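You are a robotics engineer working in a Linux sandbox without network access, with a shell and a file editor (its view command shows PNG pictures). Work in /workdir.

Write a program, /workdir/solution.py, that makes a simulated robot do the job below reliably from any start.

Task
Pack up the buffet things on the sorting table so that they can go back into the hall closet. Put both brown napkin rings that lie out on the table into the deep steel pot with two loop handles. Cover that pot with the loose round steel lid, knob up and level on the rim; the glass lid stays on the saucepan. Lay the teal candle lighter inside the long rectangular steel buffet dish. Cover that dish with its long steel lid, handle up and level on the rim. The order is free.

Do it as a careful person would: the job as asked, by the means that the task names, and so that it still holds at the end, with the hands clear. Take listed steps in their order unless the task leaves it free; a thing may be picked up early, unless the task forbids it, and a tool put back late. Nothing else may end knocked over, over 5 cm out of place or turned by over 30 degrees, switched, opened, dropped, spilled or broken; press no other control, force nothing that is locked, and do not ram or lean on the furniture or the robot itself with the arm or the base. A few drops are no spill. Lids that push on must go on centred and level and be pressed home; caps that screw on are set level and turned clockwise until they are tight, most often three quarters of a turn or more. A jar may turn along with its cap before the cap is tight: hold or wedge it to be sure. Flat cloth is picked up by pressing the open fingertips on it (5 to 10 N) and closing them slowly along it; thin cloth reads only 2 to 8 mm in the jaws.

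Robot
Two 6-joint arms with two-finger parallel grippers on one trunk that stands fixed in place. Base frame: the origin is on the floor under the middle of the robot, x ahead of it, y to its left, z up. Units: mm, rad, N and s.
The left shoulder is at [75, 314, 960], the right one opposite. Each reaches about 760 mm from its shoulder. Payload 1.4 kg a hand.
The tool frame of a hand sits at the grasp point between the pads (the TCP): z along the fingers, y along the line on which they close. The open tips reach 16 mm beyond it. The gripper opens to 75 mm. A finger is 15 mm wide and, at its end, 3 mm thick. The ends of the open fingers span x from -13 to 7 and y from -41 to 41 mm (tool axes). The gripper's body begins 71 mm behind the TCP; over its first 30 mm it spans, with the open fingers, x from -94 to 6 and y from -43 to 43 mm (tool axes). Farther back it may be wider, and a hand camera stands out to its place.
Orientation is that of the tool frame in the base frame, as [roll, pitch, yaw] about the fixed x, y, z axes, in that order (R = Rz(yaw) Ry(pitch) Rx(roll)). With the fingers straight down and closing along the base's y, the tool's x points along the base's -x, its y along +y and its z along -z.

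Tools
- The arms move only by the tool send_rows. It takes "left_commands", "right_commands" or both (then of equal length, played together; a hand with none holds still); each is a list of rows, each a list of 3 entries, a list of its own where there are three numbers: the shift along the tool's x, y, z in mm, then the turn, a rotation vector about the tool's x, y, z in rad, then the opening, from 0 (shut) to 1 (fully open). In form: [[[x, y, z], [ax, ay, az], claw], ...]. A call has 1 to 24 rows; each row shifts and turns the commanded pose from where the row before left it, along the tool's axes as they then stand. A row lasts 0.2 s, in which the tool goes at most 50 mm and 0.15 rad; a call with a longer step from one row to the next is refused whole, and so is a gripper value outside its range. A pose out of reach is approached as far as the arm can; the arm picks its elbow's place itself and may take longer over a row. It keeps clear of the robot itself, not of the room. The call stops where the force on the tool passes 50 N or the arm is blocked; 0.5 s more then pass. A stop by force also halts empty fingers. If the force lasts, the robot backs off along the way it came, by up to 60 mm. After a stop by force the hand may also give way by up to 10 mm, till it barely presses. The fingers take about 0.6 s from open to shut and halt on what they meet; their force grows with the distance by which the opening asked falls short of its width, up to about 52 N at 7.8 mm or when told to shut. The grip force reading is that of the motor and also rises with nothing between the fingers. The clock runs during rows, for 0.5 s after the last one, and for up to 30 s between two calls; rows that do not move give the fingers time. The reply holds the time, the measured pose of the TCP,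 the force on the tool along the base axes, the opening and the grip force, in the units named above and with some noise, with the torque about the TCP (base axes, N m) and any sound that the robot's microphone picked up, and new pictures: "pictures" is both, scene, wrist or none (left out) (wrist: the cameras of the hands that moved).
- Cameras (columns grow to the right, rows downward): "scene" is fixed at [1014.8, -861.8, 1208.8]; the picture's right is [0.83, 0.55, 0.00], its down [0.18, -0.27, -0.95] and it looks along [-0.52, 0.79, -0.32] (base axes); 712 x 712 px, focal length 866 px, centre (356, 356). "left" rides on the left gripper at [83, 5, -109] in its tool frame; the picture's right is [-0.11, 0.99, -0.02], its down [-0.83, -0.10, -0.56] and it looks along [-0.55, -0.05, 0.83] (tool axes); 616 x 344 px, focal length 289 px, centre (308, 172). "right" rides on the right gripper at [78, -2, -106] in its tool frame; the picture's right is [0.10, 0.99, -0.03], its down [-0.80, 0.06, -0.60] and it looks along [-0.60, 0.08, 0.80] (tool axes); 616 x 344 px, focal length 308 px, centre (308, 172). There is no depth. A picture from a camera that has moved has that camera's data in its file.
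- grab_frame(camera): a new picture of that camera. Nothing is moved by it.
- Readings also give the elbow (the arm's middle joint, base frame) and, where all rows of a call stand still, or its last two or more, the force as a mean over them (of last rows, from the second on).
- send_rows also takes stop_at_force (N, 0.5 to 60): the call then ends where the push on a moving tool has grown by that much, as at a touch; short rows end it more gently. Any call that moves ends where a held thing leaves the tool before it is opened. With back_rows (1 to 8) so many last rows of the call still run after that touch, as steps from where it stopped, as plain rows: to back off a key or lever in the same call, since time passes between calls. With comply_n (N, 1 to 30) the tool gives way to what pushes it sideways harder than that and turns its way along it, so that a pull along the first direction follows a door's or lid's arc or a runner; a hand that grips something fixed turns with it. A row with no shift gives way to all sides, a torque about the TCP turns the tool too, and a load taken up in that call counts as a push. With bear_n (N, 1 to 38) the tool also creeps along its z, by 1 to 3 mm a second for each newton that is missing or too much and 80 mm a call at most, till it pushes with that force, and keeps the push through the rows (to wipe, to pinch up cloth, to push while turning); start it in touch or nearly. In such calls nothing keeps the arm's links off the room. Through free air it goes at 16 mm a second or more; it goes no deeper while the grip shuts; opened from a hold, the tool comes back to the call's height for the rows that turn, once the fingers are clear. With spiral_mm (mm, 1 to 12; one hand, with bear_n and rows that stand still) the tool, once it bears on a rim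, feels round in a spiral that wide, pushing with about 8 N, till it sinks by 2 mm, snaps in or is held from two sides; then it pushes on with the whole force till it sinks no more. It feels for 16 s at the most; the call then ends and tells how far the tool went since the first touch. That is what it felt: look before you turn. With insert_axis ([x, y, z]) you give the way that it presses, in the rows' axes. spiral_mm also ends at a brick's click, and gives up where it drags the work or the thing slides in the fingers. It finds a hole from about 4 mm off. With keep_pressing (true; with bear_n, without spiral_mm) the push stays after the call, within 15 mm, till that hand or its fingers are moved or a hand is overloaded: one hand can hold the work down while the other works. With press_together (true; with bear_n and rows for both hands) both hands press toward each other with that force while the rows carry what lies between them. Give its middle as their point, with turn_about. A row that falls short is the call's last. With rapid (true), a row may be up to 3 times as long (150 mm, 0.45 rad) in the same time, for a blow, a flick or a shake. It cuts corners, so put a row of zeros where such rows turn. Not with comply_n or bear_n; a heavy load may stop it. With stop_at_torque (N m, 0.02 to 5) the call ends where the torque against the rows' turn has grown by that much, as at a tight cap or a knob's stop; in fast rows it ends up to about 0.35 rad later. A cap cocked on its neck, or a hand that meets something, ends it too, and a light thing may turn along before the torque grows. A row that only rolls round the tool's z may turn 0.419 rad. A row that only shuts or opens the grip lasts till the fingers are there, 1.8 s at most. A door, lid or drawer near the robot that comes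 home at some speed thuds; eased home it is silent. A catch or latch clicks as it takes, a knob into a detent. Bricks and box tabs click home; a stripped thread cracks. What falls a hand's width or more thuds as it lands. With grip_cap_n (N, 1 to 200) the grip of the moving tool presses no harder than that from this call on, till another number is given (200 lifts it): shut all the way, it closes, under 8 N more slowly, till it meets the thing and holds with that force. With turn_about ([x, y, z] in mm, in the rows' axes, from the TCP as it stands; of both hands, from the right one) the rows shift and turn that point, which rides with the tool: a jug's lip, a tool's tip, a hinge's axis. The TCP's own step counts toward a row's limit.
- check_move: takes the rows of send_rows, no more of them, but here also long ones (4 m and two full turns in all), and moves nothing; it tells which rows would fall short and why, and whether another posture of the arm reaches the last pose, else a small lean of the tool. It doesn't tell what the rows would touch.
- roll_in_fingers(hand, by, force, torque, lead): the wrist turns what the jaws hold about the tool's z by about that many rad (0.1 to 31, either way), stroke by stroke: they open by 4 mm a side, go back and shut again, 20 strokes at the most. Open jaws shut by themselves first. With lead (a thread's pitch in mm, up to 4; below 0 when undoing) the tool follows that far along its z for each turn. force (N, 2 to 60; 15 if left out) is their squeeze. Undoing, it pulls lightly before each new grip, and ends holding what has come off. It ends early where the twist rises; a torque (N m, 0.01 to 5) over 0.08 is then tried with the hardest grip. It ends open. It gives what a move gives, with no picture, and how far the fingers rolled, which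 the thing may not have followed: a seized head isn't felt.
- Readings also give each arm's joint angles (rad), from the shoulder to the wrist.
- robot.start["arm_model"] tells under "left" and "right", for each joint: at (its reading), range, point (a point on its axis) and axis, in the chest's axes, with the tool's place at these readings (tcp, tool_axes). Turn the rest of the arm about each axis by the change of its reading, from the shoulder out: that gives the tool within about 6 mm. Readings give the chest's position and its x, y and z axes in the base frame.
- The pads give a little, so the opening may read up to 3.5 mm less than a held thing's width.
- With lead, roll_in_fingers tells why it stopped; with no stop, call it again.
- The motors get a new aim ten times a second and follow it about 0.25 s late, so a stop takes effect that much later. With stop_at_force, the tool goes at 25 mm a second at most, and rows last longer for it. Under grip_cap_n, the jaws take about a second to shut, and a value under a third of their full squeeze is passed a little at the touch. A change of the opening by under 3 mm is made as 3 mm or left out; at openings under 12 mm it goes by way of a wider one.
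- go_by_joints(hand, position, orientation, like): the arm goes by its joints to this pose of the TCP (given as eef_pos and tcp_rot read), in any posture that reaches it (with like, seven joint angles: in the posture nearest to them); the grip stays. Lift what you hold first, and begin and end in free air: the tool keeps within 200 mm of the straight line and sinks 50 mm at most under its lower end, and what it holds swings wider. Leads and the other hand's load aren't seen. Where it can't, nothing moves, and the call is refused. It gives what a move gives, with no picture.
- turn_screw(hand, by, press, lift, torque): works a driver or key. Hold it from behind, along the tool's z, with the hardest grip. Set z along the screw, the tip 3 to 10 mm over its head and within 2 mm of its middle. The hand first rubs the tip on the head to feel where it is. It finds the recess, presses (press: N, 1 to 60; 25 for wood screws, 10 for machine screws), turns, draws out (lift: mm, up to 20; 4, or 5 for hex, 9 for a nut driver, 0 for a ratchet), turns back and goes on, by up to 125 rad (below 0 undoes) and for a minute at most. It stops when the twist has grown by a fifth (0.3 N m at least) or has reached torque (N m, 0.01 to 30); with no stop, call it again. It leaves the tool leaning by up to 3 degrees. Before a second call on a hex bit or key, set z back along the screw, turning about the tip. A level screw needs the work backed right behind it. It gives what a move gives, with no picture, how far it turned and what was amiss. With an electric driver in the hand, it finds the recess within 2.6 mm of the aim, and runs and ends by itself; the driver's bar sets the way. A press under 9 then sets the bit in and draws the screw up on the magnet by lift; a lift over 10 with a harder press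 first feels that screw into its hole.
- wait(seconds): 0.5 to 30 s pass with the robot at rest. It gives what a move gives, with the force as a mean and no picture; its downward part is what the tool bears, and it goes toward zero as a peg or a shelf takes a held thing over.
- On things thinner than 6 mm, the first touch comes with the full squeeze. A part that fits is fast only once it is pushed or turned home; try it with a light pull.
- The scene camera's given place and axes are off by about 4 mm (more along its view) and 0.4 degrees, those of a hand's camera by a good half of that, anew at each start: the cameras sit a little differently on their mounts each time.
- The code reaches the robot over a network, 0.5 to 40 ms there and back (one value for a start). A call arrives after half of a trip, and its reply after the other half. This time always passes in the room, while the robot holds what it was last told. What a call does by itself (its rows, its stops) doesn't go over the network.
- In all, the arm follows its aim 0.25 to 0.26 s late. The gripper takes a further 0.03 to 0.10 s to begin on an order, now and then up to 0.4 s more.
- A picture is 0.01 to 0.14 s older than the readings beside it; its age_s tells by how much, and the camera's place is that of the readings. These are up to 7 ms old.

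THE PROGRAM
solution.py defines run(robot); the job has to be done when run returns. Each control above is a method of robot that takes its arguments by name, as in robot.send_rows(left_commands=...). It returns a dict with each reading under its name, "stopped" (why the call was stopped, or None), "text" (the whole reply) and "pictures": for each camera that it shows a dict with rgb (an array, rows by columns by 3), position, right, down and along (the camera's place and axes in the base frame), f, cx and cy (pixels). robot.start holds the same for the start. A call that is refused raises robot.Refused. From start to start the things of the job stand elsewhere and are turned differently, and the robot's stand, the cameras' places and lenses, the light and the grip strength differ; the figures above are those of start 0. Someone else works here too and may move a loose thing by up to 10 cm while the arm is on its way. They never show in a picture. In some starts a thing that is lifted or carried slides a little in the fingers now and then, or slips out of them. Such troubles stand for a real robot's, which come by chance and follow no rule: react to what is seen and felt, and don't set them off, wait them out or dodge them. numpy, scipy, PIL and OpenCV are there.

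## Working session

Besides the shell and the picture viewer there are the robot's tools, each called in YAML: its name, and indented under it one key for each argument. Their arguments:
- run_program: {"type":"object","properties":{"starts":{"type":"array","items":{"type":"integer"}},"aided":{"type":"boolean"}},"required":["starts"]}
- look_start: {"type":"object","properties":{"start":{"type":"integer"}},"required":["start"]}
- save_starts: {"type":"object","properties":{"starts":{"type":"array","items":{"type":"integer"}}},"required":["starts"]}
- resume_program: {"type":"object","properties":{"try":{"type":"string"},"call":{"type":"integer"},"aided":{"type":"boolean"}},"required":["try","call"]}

Start 0 reads:
time: 0.0
left_eef_pos: [300.8, 565.7, 884.4]
left_tcp_rot: [3.131, -0.002, -3.14]
left_contact_force: [0.1, -0.1, -0.2]
left_ft_torque: [0.0, -0.02, 0.06]
left_opening: 75.1
left_finger_force: 0.1
left_joint angles: [-0.747, 0.496, 0.0, 1.587, 1.054, 1.58, -0.745]
left_elbow: [166.8, 398.9, 1192.0]
right_eef_pos: [394.7, -300.8, 884.1]
right_tcp_rot: [3.135, -0.01, 3.142]
right_contact_force: [-0.2, 0.7, 0.0]
right_ft_torque: [0.05, 0.01, 0.02]
right_opening: 75.1
right_finger_force: 0.0
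right_joint angles: [-0.005, 0.468, 0.0, 1.63, 1.052, 1.564, -0.005]
right_elbow: [198.9, -301.0, 1196.1]
chest position: [0.1, -0.1, 959.9]
chest axes: [[1.0, 0.0, 0.0], [0.0, 1.0, 0.0], [0.0, 0.0, 1.0]]
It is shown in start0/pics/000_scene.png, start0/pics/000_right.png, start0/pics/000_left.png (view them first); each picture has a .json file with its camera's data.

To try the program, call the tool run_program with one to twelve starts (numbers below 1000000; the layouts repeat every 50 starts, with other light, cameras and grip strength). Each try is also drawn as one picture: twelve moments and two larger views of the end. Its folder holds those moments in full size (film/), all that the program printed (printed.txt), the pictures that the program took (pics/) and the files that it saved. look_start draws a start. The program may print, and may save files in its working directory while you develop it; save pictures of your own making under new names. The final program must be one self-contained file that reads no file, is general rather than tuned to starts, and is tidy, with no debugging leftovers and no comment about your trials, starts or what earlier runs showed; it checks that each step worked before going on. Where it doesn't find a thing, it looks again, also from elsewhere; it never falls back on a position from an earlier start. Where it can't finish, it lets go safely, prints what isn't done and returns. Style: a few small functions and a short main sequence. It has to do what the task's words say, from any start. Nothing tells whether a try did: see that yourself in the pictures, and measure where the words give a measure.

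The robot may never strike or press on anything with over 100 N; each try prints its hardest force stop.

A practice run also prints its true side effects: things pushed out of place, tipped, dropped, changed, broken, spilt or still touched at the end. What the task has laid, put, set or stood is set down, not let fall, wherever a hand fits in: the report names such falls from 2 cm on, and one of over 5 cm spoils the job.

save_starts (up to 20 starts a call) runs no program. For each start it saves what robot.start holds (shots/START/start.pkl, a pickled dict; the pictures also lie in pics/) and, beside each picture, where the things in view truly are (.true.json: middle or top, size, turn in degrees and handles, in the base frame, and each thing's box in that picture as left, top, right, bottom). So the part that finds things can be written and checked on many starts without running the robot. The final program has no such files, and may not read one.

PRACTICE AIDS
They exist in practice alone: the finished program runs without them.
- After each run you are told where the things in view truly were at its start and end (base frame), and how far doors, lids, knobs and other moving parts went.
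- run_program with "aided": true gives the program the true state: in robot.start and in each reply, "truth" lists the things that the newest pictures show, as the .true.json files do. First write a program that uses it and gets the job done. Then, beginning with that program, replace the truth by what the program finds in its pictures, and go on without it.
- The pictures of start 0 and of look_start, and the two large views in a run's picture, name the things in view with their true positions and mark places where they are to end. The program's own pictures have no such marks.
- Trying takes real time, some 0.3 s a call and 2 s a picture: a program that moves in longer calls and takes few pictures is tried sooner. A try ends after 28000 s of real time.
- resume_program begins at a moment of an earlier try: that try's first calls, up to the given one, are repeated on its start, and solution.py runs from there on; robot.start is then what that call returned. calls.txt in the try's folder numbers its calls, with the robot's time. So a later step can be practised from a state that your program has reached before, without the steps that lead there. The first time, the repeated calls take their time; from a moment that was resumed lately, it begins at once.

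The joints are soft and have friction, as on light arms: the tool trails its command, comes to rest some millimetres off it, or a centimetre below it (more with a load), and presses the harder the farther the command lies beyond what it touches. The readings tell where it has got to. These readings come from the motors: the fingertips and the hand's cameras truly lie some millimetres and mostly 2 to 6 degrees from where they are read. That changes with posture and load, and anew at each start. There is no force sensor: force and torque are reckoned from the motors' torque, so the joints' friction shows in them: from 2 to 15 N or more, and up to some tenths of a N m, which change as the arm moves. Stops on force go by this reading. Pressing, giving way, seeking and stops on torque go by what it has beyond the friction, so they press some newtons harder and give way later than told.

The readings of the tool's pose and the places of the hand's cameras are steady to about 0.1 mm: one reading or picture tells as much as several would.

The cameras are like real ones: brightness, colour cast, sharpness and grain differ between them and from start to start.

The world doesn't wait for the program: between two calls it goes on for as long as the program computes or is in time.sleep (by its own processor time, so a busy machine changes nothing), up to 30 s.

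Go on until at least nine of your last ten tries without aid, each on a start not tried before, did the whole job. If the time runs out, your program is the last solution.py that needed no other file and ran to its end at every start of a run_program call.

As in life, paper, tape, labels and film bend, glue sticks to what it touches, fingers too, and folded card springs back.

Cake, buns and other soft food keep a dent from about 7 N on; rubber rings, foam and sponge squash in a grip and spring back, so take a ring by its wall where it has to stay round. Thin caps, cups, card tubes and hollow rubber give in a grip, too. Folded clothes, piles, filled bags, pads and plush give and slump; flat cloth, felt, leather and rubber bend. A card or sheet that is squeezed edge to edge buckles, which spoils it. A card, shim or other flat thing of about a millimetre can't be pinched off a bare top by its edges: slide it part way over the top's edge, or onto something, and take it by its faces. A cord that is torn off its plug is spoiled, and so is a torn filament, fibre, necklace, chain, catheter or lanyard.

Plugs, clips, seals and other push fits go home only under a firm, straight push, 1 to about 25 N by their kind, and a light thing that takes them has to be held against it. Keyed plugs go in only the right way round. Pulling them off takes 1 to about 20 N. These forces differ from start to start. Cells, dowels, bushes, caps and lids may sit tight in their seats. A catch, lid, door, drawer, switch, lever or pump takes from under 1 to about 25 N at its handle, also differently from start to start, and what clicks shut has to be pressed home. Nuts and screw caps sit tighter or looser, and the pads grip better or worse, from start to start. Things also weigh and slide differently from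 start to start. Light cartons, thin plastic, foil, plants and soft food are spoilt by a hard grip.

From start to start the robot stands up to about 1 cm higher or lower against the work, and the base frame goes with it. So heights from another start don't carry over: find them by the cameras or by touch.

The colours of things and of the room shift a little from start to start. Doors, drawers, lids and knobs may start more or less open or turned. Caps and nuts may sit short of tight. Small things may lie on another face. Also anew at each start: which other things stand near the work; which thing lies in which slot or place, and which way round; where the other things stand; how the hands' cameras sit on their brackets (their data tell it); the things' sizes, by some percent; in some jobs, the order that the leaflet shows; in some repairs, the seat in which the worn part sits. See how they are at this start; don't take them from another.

```bash
cd /workdir; ls -laR . | head -50; cat start0/pics/*.json; nproc; free -g; python3 -c "import cv2, scipy, numpy; print(cv2.__version__, scipy.__version__, numpy.__version__)"; pip list 2>/dev/null
```

```text
.:
total 16
drwxr-xr-x  4 agent agent 4096 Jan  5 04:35 .
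drwxr-xr-x 22 root  root  4096 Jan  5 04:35 ..
drwxr-xr-x  2 agent agent 4096 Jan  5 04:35 pics
drwxr-xr-x  3 agent agent 4096 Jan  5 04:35 start0

./pics:
total 8
drwxr-xr-x 2 agent agent 4096 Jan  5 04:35 .
drwxr-xr-x 4 agent agent 4096 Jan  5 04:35 ..

./start0:
total 12
drwxr-xr-x 3 agent agent 4096 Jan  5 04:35 .
drwxr-xr-x 4 agent agent 4096 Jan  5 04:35 ..
drwxr-xr-x 2 agent agent 4096 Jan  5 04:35 pics

./start0/pics:
total 1256
drwxr-xr-x 2 agent agent   4096 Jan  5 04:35 .
drwxr-xr-x 3 agent agent   4096 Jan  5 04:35 ..
-rw-r--r-- 1 agent agent    194 Jan  1  1970 000_left.json
-rw-r--r-- 1 agent agent 324386 Jan  1  1970 000_left.png
-rw-r--r-- 1 agent agent    196 Jan  1  1970 000_right.json
-rw-r--r-- 1 agent agent 271592 Jan  1  1970 000_right.png
-rw-r--r-- 1 agent agent    196 Jan  1  1970 000_scene.json
-rw-r--r-- 1 agent agent 661559 Jan  1  1970 000_scene.png
{"position": [218.3, 569.3, 993.5], "right": [0.1092, 0.9937, 0.0265], "down": [0.8267, -0.1056, 0.5528], "along": [0.552, -0.0385, -0.833], "f": 288.9, "cx": 308.0, "cy": 172.0, "age_s": 0.039}{"position": [317.2, -304.6, 989.1], "right": [-0.1011, 0.9942, 0.0358], "down": [0.8026, 0.0603, 0.5935], "along": [0.5879, 0.0888, -0.8041], "f": 308.0, "cx": 308.0, "cy": 172.0, "age_s": 0.042}{"position": [1014.8, -861.8, 1208.8], "right": [0.8345, 0.551, 0.0], "down": [0.1782, -0.2699, -0.9462], "along": [-0.5213, 0.7897, -0.3235], "f": 865.5, "cx": 356.0, "cy": 356.0, "age_s": 0.072}2
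               total        used        free      shared  buff/cache   available
Mem:               3           0           3           0           0           3
Swap:              0           0           0
4.12.0 1.16.1 2.3.5
```

View /workdir/start0/pics/000_scene.png

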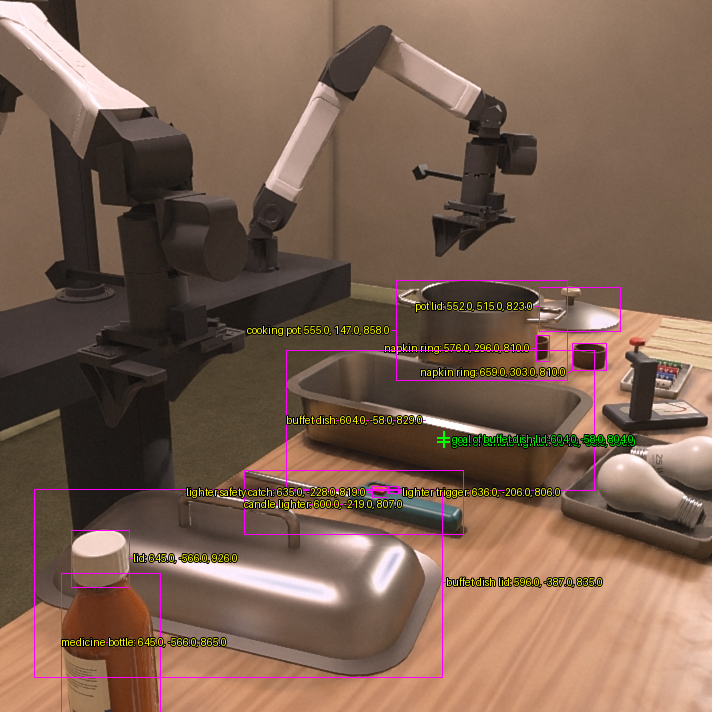

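View /workdir/start0/pics/000_right.png

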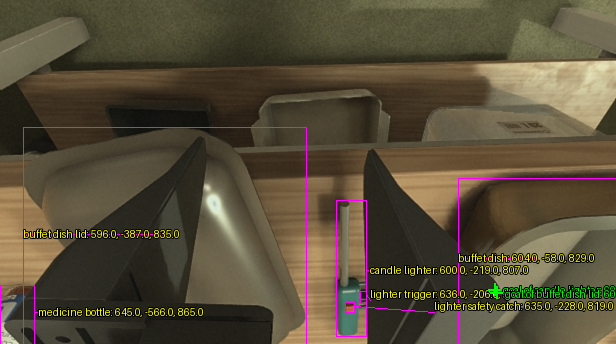

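View /workdir/start0/pics/000_left.png

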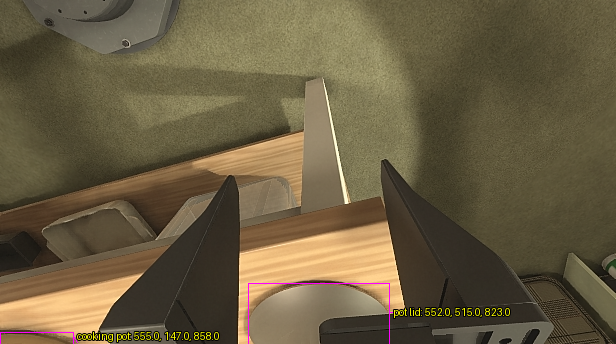

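save_starts:
  starts: [0,1,2,3,4,5,6,7,8,9,10,11,12,13,14,15,16,17,18,19]

```text
shots/0: start.pkl, pics/000_scene.true.json, pics/000_right.true.json, pics/000_left.true.json
shots/1: start.pkl, pics/000_scene.true.json, pics/000_right.true.json, pics/000_left.true.json
shots/2: start.pkl, pics/000_scene.true.json, pics/000_right.true.json, pics/000_left.true.json
shots/3: start.pkl, pics/000_scene.true.json, pics/000_right.true.json, pics/000_left.true.json
shots/4: start.pkl, pics/000_scene.true.json, pics/000_right.true.json, pics/000_left.true.json
shots/5: start.pkl, pics/000_scene.true.json, pics/000_right.true.json, pics/000_left.true.json
shots/6: start.pkl, 
shots/7: start.pkl, pics/000_scene.true.json, pics/000_right.true.json, pics/000_left.true.json
shots/8: start.pkl, 
shots/9: start.pkl, pics/000_scene.true.json, pics/000_right.true.json, pics/000_left.true.json
shots/10: start.pkl, 
shots/11: start.pkl, pics/000_scene.true.json, pics/000_right.true.json, pics/000_left.true.json
shots/12: start.pkl, 
shots/13: start.pkl, pics/000_scene.true.json, pics/000_right.true.json, pics/000_left.true.json
shots/14: start.pkl, pics/000_scene.true.json, pics/000_right.true.json, pics/000_left.true.json
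shots/15: start.pkl, 
shots/16: start.pkl, pics/000_scene.true.json, pics/000_right.true.json, pics/000_left.true.json
shots/17: start.pkl, pics/000_scene.true.json, pics/000_right.true.json, pics/000_left.true.json
shots/18: start.pkl, pics/000_scene.true.json, pics/000_right.true.json, pics/000_left.true.json
shots/19: start.pkl, pics/000_scene.true.json, pics/000_right.true.json, pics/000_left.true.json
```

```bash
cd /workdir; ls shots/0 shots/0/pics shots/6 shots/6/pics; cat shots/0/pics/000_scene.true.json; echo; cat shots/0/pics/000_right.true.json; echo; python3 -c "
import pickle
d=pickle.load(open('shots/0/start.pkl','rb'))
for k,v in d.items():
    if k=='pictures':
        for c,p in v.items(): print(c,{a:(b.shape if a=='rgb' else b) for a,b in p.items()})
    else: print(k,repr(v))
"
```

```text
shots/0:
pics
start.pkl

shots/0/pics:
000_left.json
000_left.png
000_left.true.json
000_right.json
000_right.png
000_right.true.json
000_scene.json
000_scene.png
000_scene.true.json

shots/6:
pics
start.pkl

shots/6/pics:
000_left.json
000_left.png
000_right.json
000_right.png
000_scene.json
000_scene.png
{"time_s": 0.0, "things": [{"name": "napkin ring", "centre": [576.0, 296.0, 810.0], "size": [47.0, 47.0, 26.0], "yaw": 83.0, "tilt": 180, "foot_top_z": [797.0, 823.0], "box": [536, 335, 549, 361]}, {"name": "napkin ring", "centre": [659.0, 303.0, 810.0], "size": [47.0, 47.0, 26.0], "yaw": 1.0, "tilt": 0, "foot_top_z": [797.0, 823.0], "box": [572, 343, 606, 370]}, {"name": "pot lid", "centre": [552.0, 515.0, 823.0], "size": [166.0, 166.0, 52.0], "yaw": 128.0, "tilt": 0, "foot_top_z": [797.0, 849.0], "handles": [[552.0, 515.0, 842.0]], "box": [539, 287, 620, 331]}, {"name": "cooking pot", "centre": [555.0, 147.0, 858.0], "size": [229.0, 152.0, 122.0], "yaw": 6.0, "tilt":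 0, "foot_top_z": [797.0, 919.0], "box": [396, 280, 567, 380]}, {"name": "candle lighter", "centre": [600.0, -219.0, 807.0], "size": [230.0, 52.0, 20.0], "yaw": -172.0, "tilt": 0, "foot_top_z": [797.0, 817.0], "box": [244, 470, 463, 534]}, {"name": "buffet dish", "top": [604.0, -58.0, 800.0], "size": [265.0, 116.0], "yaw": 4.0}, {"name": "buffet dish lid", "centre": [596.0, -387.0, 835.0], "size": [321.0, 172.0, 77.0], "yaw": -166.0, "tilt": 0, "foot_top_z": [797.0, 873.0], "handles": [[596.0, -387.0, 867.0]], "box": [34, 489, 442, 677]}, {"name": "buffet dish", "centre": [604.0, -58.0, 829.0], "size": [325.0, 176.0, 65.0], "yaw": 4.0, "tilt": 0, "foot_top_z": [797.0, 862.0], "handles": [[449.0, -69.0, 862.0], [759.0, -47.0, 862.0]], "box": [286, 350, 594, 490]}, {"name": "lighter safety catch", "centre": [635.0, -228.0, 819.0], "handles": [[635.0, -228.0, 820.0]], "moves": "slides", "axis": [-0.99, -0.13, 0.0], "now": 0.0, "shut_open": [0.0, 8.0], "box": [372, 486, 387, 497]}, {"name": "lighter trigger", "centre": [636.0, -206.0, 806.0], "handles": [[632.0, -206.0, 806.0]], "moves": "slides", "axis": [0.99, 0.13, 0.0], "now": -0.0, "shut_open": [0.0, 8.0], "box": [388, 486, 398, 493]}, {"name": "medicine bottle", "centre": [645.0, -566.0, 865.0], "size": [54.0, 54.0, 136.0], "yaw": -89.0, "tilt": 0, "foot_top_z": [797.0, 933.0], "box": [61, 573, 160, 712]}, {"name": "lid", "centre": [645.0, -566.0, 926.0], "size": [33.0, 33.0, 20.0], "yaw": -89.0, "tilt": 0, "foot_top_z": [916.0, 936.0], "box": [71, 530, 129, 587]}]}
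{"time_s": 0.0, "things": [{"name": "napkin ring", "centre": [576.0, 296.0, 810.0], "size": [47.0, 47.0, 26.0], "yaw": 83.0, "tilt": 180, "foot_top_z": [797.0, 823.0]}, {"name": "napkin ring", "centre": [659.0, 303.0, 810.0], "size": [47.0, 47.0, 26.0], "yaw": 1.0, "tilt": 0, "foot_top_z": [797.0, 823.0]}, {"name": "pot lid", "centre": [552.0, 515.0, 823.0], "size": [166.0, 166.0, 52.0], "yaw": 128.0, "tilt": 0, "foot_top_z": [797.0, 849.0], "handles": [[552.0, 515.0, 842.0]]}, {"name": "cooking pot", "centre": [555.0, 147.0, 858.0], "size": [229.0, 152.0, 122.0], "yaw": 6.0, "tilt": 0, "foot_top_z": [797.0, 919.0]}, {"name": "candle lighter", "centre": [600.0, -219.0, 807.0], "size": [230.0, 52.0, 20.0], "yaw": -172.0, "tilt": 0, "foot_top_z": [797.0, 817.0], "box": [336, 200, 366, 336]}, {"name": "buffet dish", "top": [604.0, -58.0, 800.0], "size": [265.0, 116.0], "yaw": 4.0}, {"name": "buffet dish lid", "centre": [596.0, -387.0, 835.0], "size": [321.0, 172.0, 77.0], "yaw": -166.0, "tilt": 0, "foot_top_z": [797.0, 873.0], "handles": [[596.0, -387.0, 867.0]], "box": [23, 127, 306, 344]}, {"name": "buffet dish", "centre": [604.0, -58.0, 829.0], "size": [325.0, 176.0, 65.0], "yaw": 4.0, "tilt": 0, "foot_top_z": [797.0, 862.0], "handles": [[449.0, -69.0, 862.0], [759.0, -47.0, 862.0]], "box": [458, 178, 616, 344]}, {"name": "lighter safety catch", "centre": [635.0, -228.0, 819.0], "handles": [[635.0, -228.0, 820.0]], "moves": "slides", "axis": [-0.99, -0.13, 0.0], "now": 0.0, "shut_open": [0.0, 8.0], "box": [345, 302, 354, 312]}, {"name": "lighter trigger", "centre": [636.0, -206.0, 806.0], "handles": [[632.0, -206.0, 806.0]], "moves": "slides", "axis": [0.99, 0.13, 0.0], "now": -0.0, "shut_open": [0.0, 8.0], "box": [360, 291, 366, 303]}, {"name": "medicine bottle", "centre":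 [645.0, -566.0, 865.0], "size": [54.0, 54.0, 136.0], "yaw": -89.0, "tilt": 0, "foot_top_z": [797.0, 933.0], "box": [0, 285, 34, 344]}, {"name": "lid", "centre": [645.0, -566.0, 926.0], "size": [33.0, 33.0, 20.0], "yaw": -89.0, "tilt": 0, "foot_top_z": [916.0, 936.0]}]}
stopped None
text 'time: 0.0\nleft_eef_pos: [300.8, 565.7, 884.4]\nleft_tcp_rot: [3.131, -0.002, -3.14]\nleft_contact_force: [0.1, -0.1, -0.2]\nleft_ft_torque: [0.0, -0.02, 0.06]\nleft_opening: 75.1\nleft_finger_force: 0.1\nleft_joint angles: [-0.747, 0.496, 0.0, 1.587, 1.054, 1.58, -0.745]\nleft_elbow: [166.8, 398.9, 1192.0]\nright_eef_pos: [394.7, -300.8, 884.1]\nright_tcp_rot: [3.135, -0.01, 3.142]\nright_contact_force: [-0.2, 0.7, 0.0]\nright_ft_torque: [0.05, 0.01, 0.02]\nright_opening: 75.1\nright_finger_force: 0.0\nright_joint angles: [-0.005, 0.468, 0.0, 1.63, 1.052, 1.564, -0.005]\nright_elbow: [198.9, -301.0, 1196.1]\nchest position: [0.1, -0.1, 959.9]\nchest axes: [[1.0, 0.0, 0.0], [0.0, 1.0, 0.0], [0.0, 0.0, 1.0]]'
time 0.0
left_eef_pos [300.8, 565.7, 884.4]
left_tcp_rot [3.131, -0.002, -3.14]
left_contact_force [0.1, -0.1, -0.2]
left_ft_torque [0.0, -0.02, 0.06]
left_opening 75.1
left_finger_force 0.1
left_joint angles [-0.747, 0.496, 0.0, 1.587, 1.054, 1.58, -0.745]
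left_elbow [166.8, 398.9, 1192.0]
right_eef_pos [394.7, -300.8, 884.1]
right_tcp_rot [3.135, -0.01, 3.142]
right_contact_force [-0.2, 0.7, 0.0]
right_ft_torque [0.05, 0.01, 0.02]
right_opening 75.1
right_finger_force 0.0
right_joint angles [-0.005, 0.468, 0.0, 1.63, 1.052, 1.564, -0.005]
right_elbow [198.9, -301.0, 1196.1]
chest position [0.1, -0.1, 959.9]
chest axes [[1.0, 0.0, 0.0], [0.0, 1.0, 0.0], [0.0, 0.0, 1.0]]
scene {'position': array([1014.8, -861.8, 1208.8]), 'right': array([0.8345, 0.551 , 0.    ]), 'down': array([ 0.1782, -0.2699, -0.9462]), 'along': array([-0.5213,  0.7897, -0.3235]), 'f': 865.5, 'cx': 356.0, 'cy': 356.0, 'age_s': 0.072, 'rgb': (712, 712, 3)}
right {'position': array([ 317.2, -304.6,  989.1]), 'right': array([-0.1011,  0.9942,  0.0358]), 'down': array([0.8026, 0.0603, 0.5935]), 'along': array([ 0.5879,  0.0888, -0.8041]), 'f': 308.0, 'cx': 308.0, 'cy': 172.0, 'age_s': 0.042, 'rgb': (344, 616, 3)}
left {'position': array([218.3, 569.3, 993.5]), 'right': array([0.1092, 0.9937, 0.0265]), 'down': array([ 0.8267, -0.1056,  0.5528]), 'along': array([ 0.552 , -0.0385, -0.833 ]), 'f': 288.9, 'cx': 308.0, 'cy': 172.0, 'age_s': 0.039, 'rgb': (344, 616, 3)}
arm_model {'left': {'at': [-0.747, 0.49515, 0.0, 1.58668, 1.0547, 1.58022, -0.74456], 'range': [[-2.58309, 3.01942], [-1.53589, 2.05949], [0.0, 0.0], [0.03491, 3.05433], [-1.53589, 1.53589], [0.03491, 3.10669], [-2.05949, 2.05949]], 'point': [[60.0, 300.0, -40.9], [74.7, 313.6, 0.0], [74.7, 313.6, 0.0], [166.7, 398.8, 232.3], [345.1, 563.9, 164.8], [374.3, 591.0, 91.0], [345.3, 564.6, 55.5]], 'axis': [[0.0, 0.0, -1.0], [-0.6794, 0.7338, 0.0], [0.0, 0.0, 0.0], [-0.6794, 0.7338, 0.0], [-0.6794, 0.7338, 0.0], [0.7338, 0.6794, 0.0052], [0.0026, -0.0105, 0.9999]], 'slides': [False, False, False, False, False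, False, False], 'tcp': [300.9, 565.8, -75.4], 'tool_axes': [[-1.0, -0.0024, 0.0026], [-0.0024, 0.9999, 0.0105], [-0.0026, 0.0105, -0.9999]]}, 'right': {'at': [-0.00524, 0.4681, 0.0, 1.63066, 1.05243, 1.56329, -0.00559], 'range': [[-2.58309, 3.01942], [-1.53589, 2.05949], [0.0, 0.0], [0.03491, 3.05433], [-1.53589, 1.53589], [0.03491, 3.10669], [-2.05949, 2.05949]], 'point': [[60.0, -300.0, -40.9], [80.0, -300.1, 0.0], [80.0, -300.1, 0.0], [199.1, -300.7, 235.6], [441.0, -302.0, 164.0], [479.8, -302.2, 89.6], [439.9, -301.7, 54.7]], 'axis': [[0.0, 0.0, 1.0], [0.0053, 1.0, 0.0], [0.0, 0.0, 0.0], [0.0053, 1.0, 0.0], [0.0053, 1.0, 0.0], [-0.9999, 0.0053, 0.0097], [-0.0097, 0.0075, -0.9999]], 'slides': [False, False, False, False, False, False, False], 'tcp': [394.7, -300.8, -75.9], 'tool_axes': [[-1.0, -0.0003, 0.0097], [-0.0002, 1.0, 0.0075], [-0.0097, 0.0075, -0.9999]]}}
```

```bash
cd /workdir; mkdir -p dev; cat > dev/mont.py <<'E'
import pickle,sys,numpy as np
from PIL import Image, ImageDraw
def mont(ims,cols,out,scale=1.0,labels=None):
    h,w=ims[0].shape[:2]
    rows=(len(ims)+cols-1)//cols
    W,H=int(w*scale),int(h*scale)
    M=Image.new('RGB',(W*cols,H*rows))
    for i,im in enumerate(ims):
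        I=Image.fromarray(im).resize((W,H),Image.LANCZOS)
        if labels: ImageDraw.Draw(I).text((3,3),str(labels[i]),fill=(255,255,0))
        M.paste(I,((i%cols)*W,(i//cols)*H))
    M.save(out)
if __name__=='__main__':
    cam=sys.argv[1]; out=sys.argv[2]; cols=int(sys.argv[3]); sc=float(sys.argv[4]); S=sys.argv[5:]
    mont([pickle.load(open(f'shots/{s}/start.pkl','rb'))['pictures'][cam]['rgb'] for s in S],cols,out,sc,S)
E
python3 dev/mont.py scene dev/m1.png 3 0.85 1 2 3 4 5 6; python3 dev/mont.py scene dev/m2.png 3 0.85 7 8 9 10 11 12;  python3 dev/mont.py scene dev/m3.png 3 0.85 13 14 15 16 17 18
```

```text
(no output)
```

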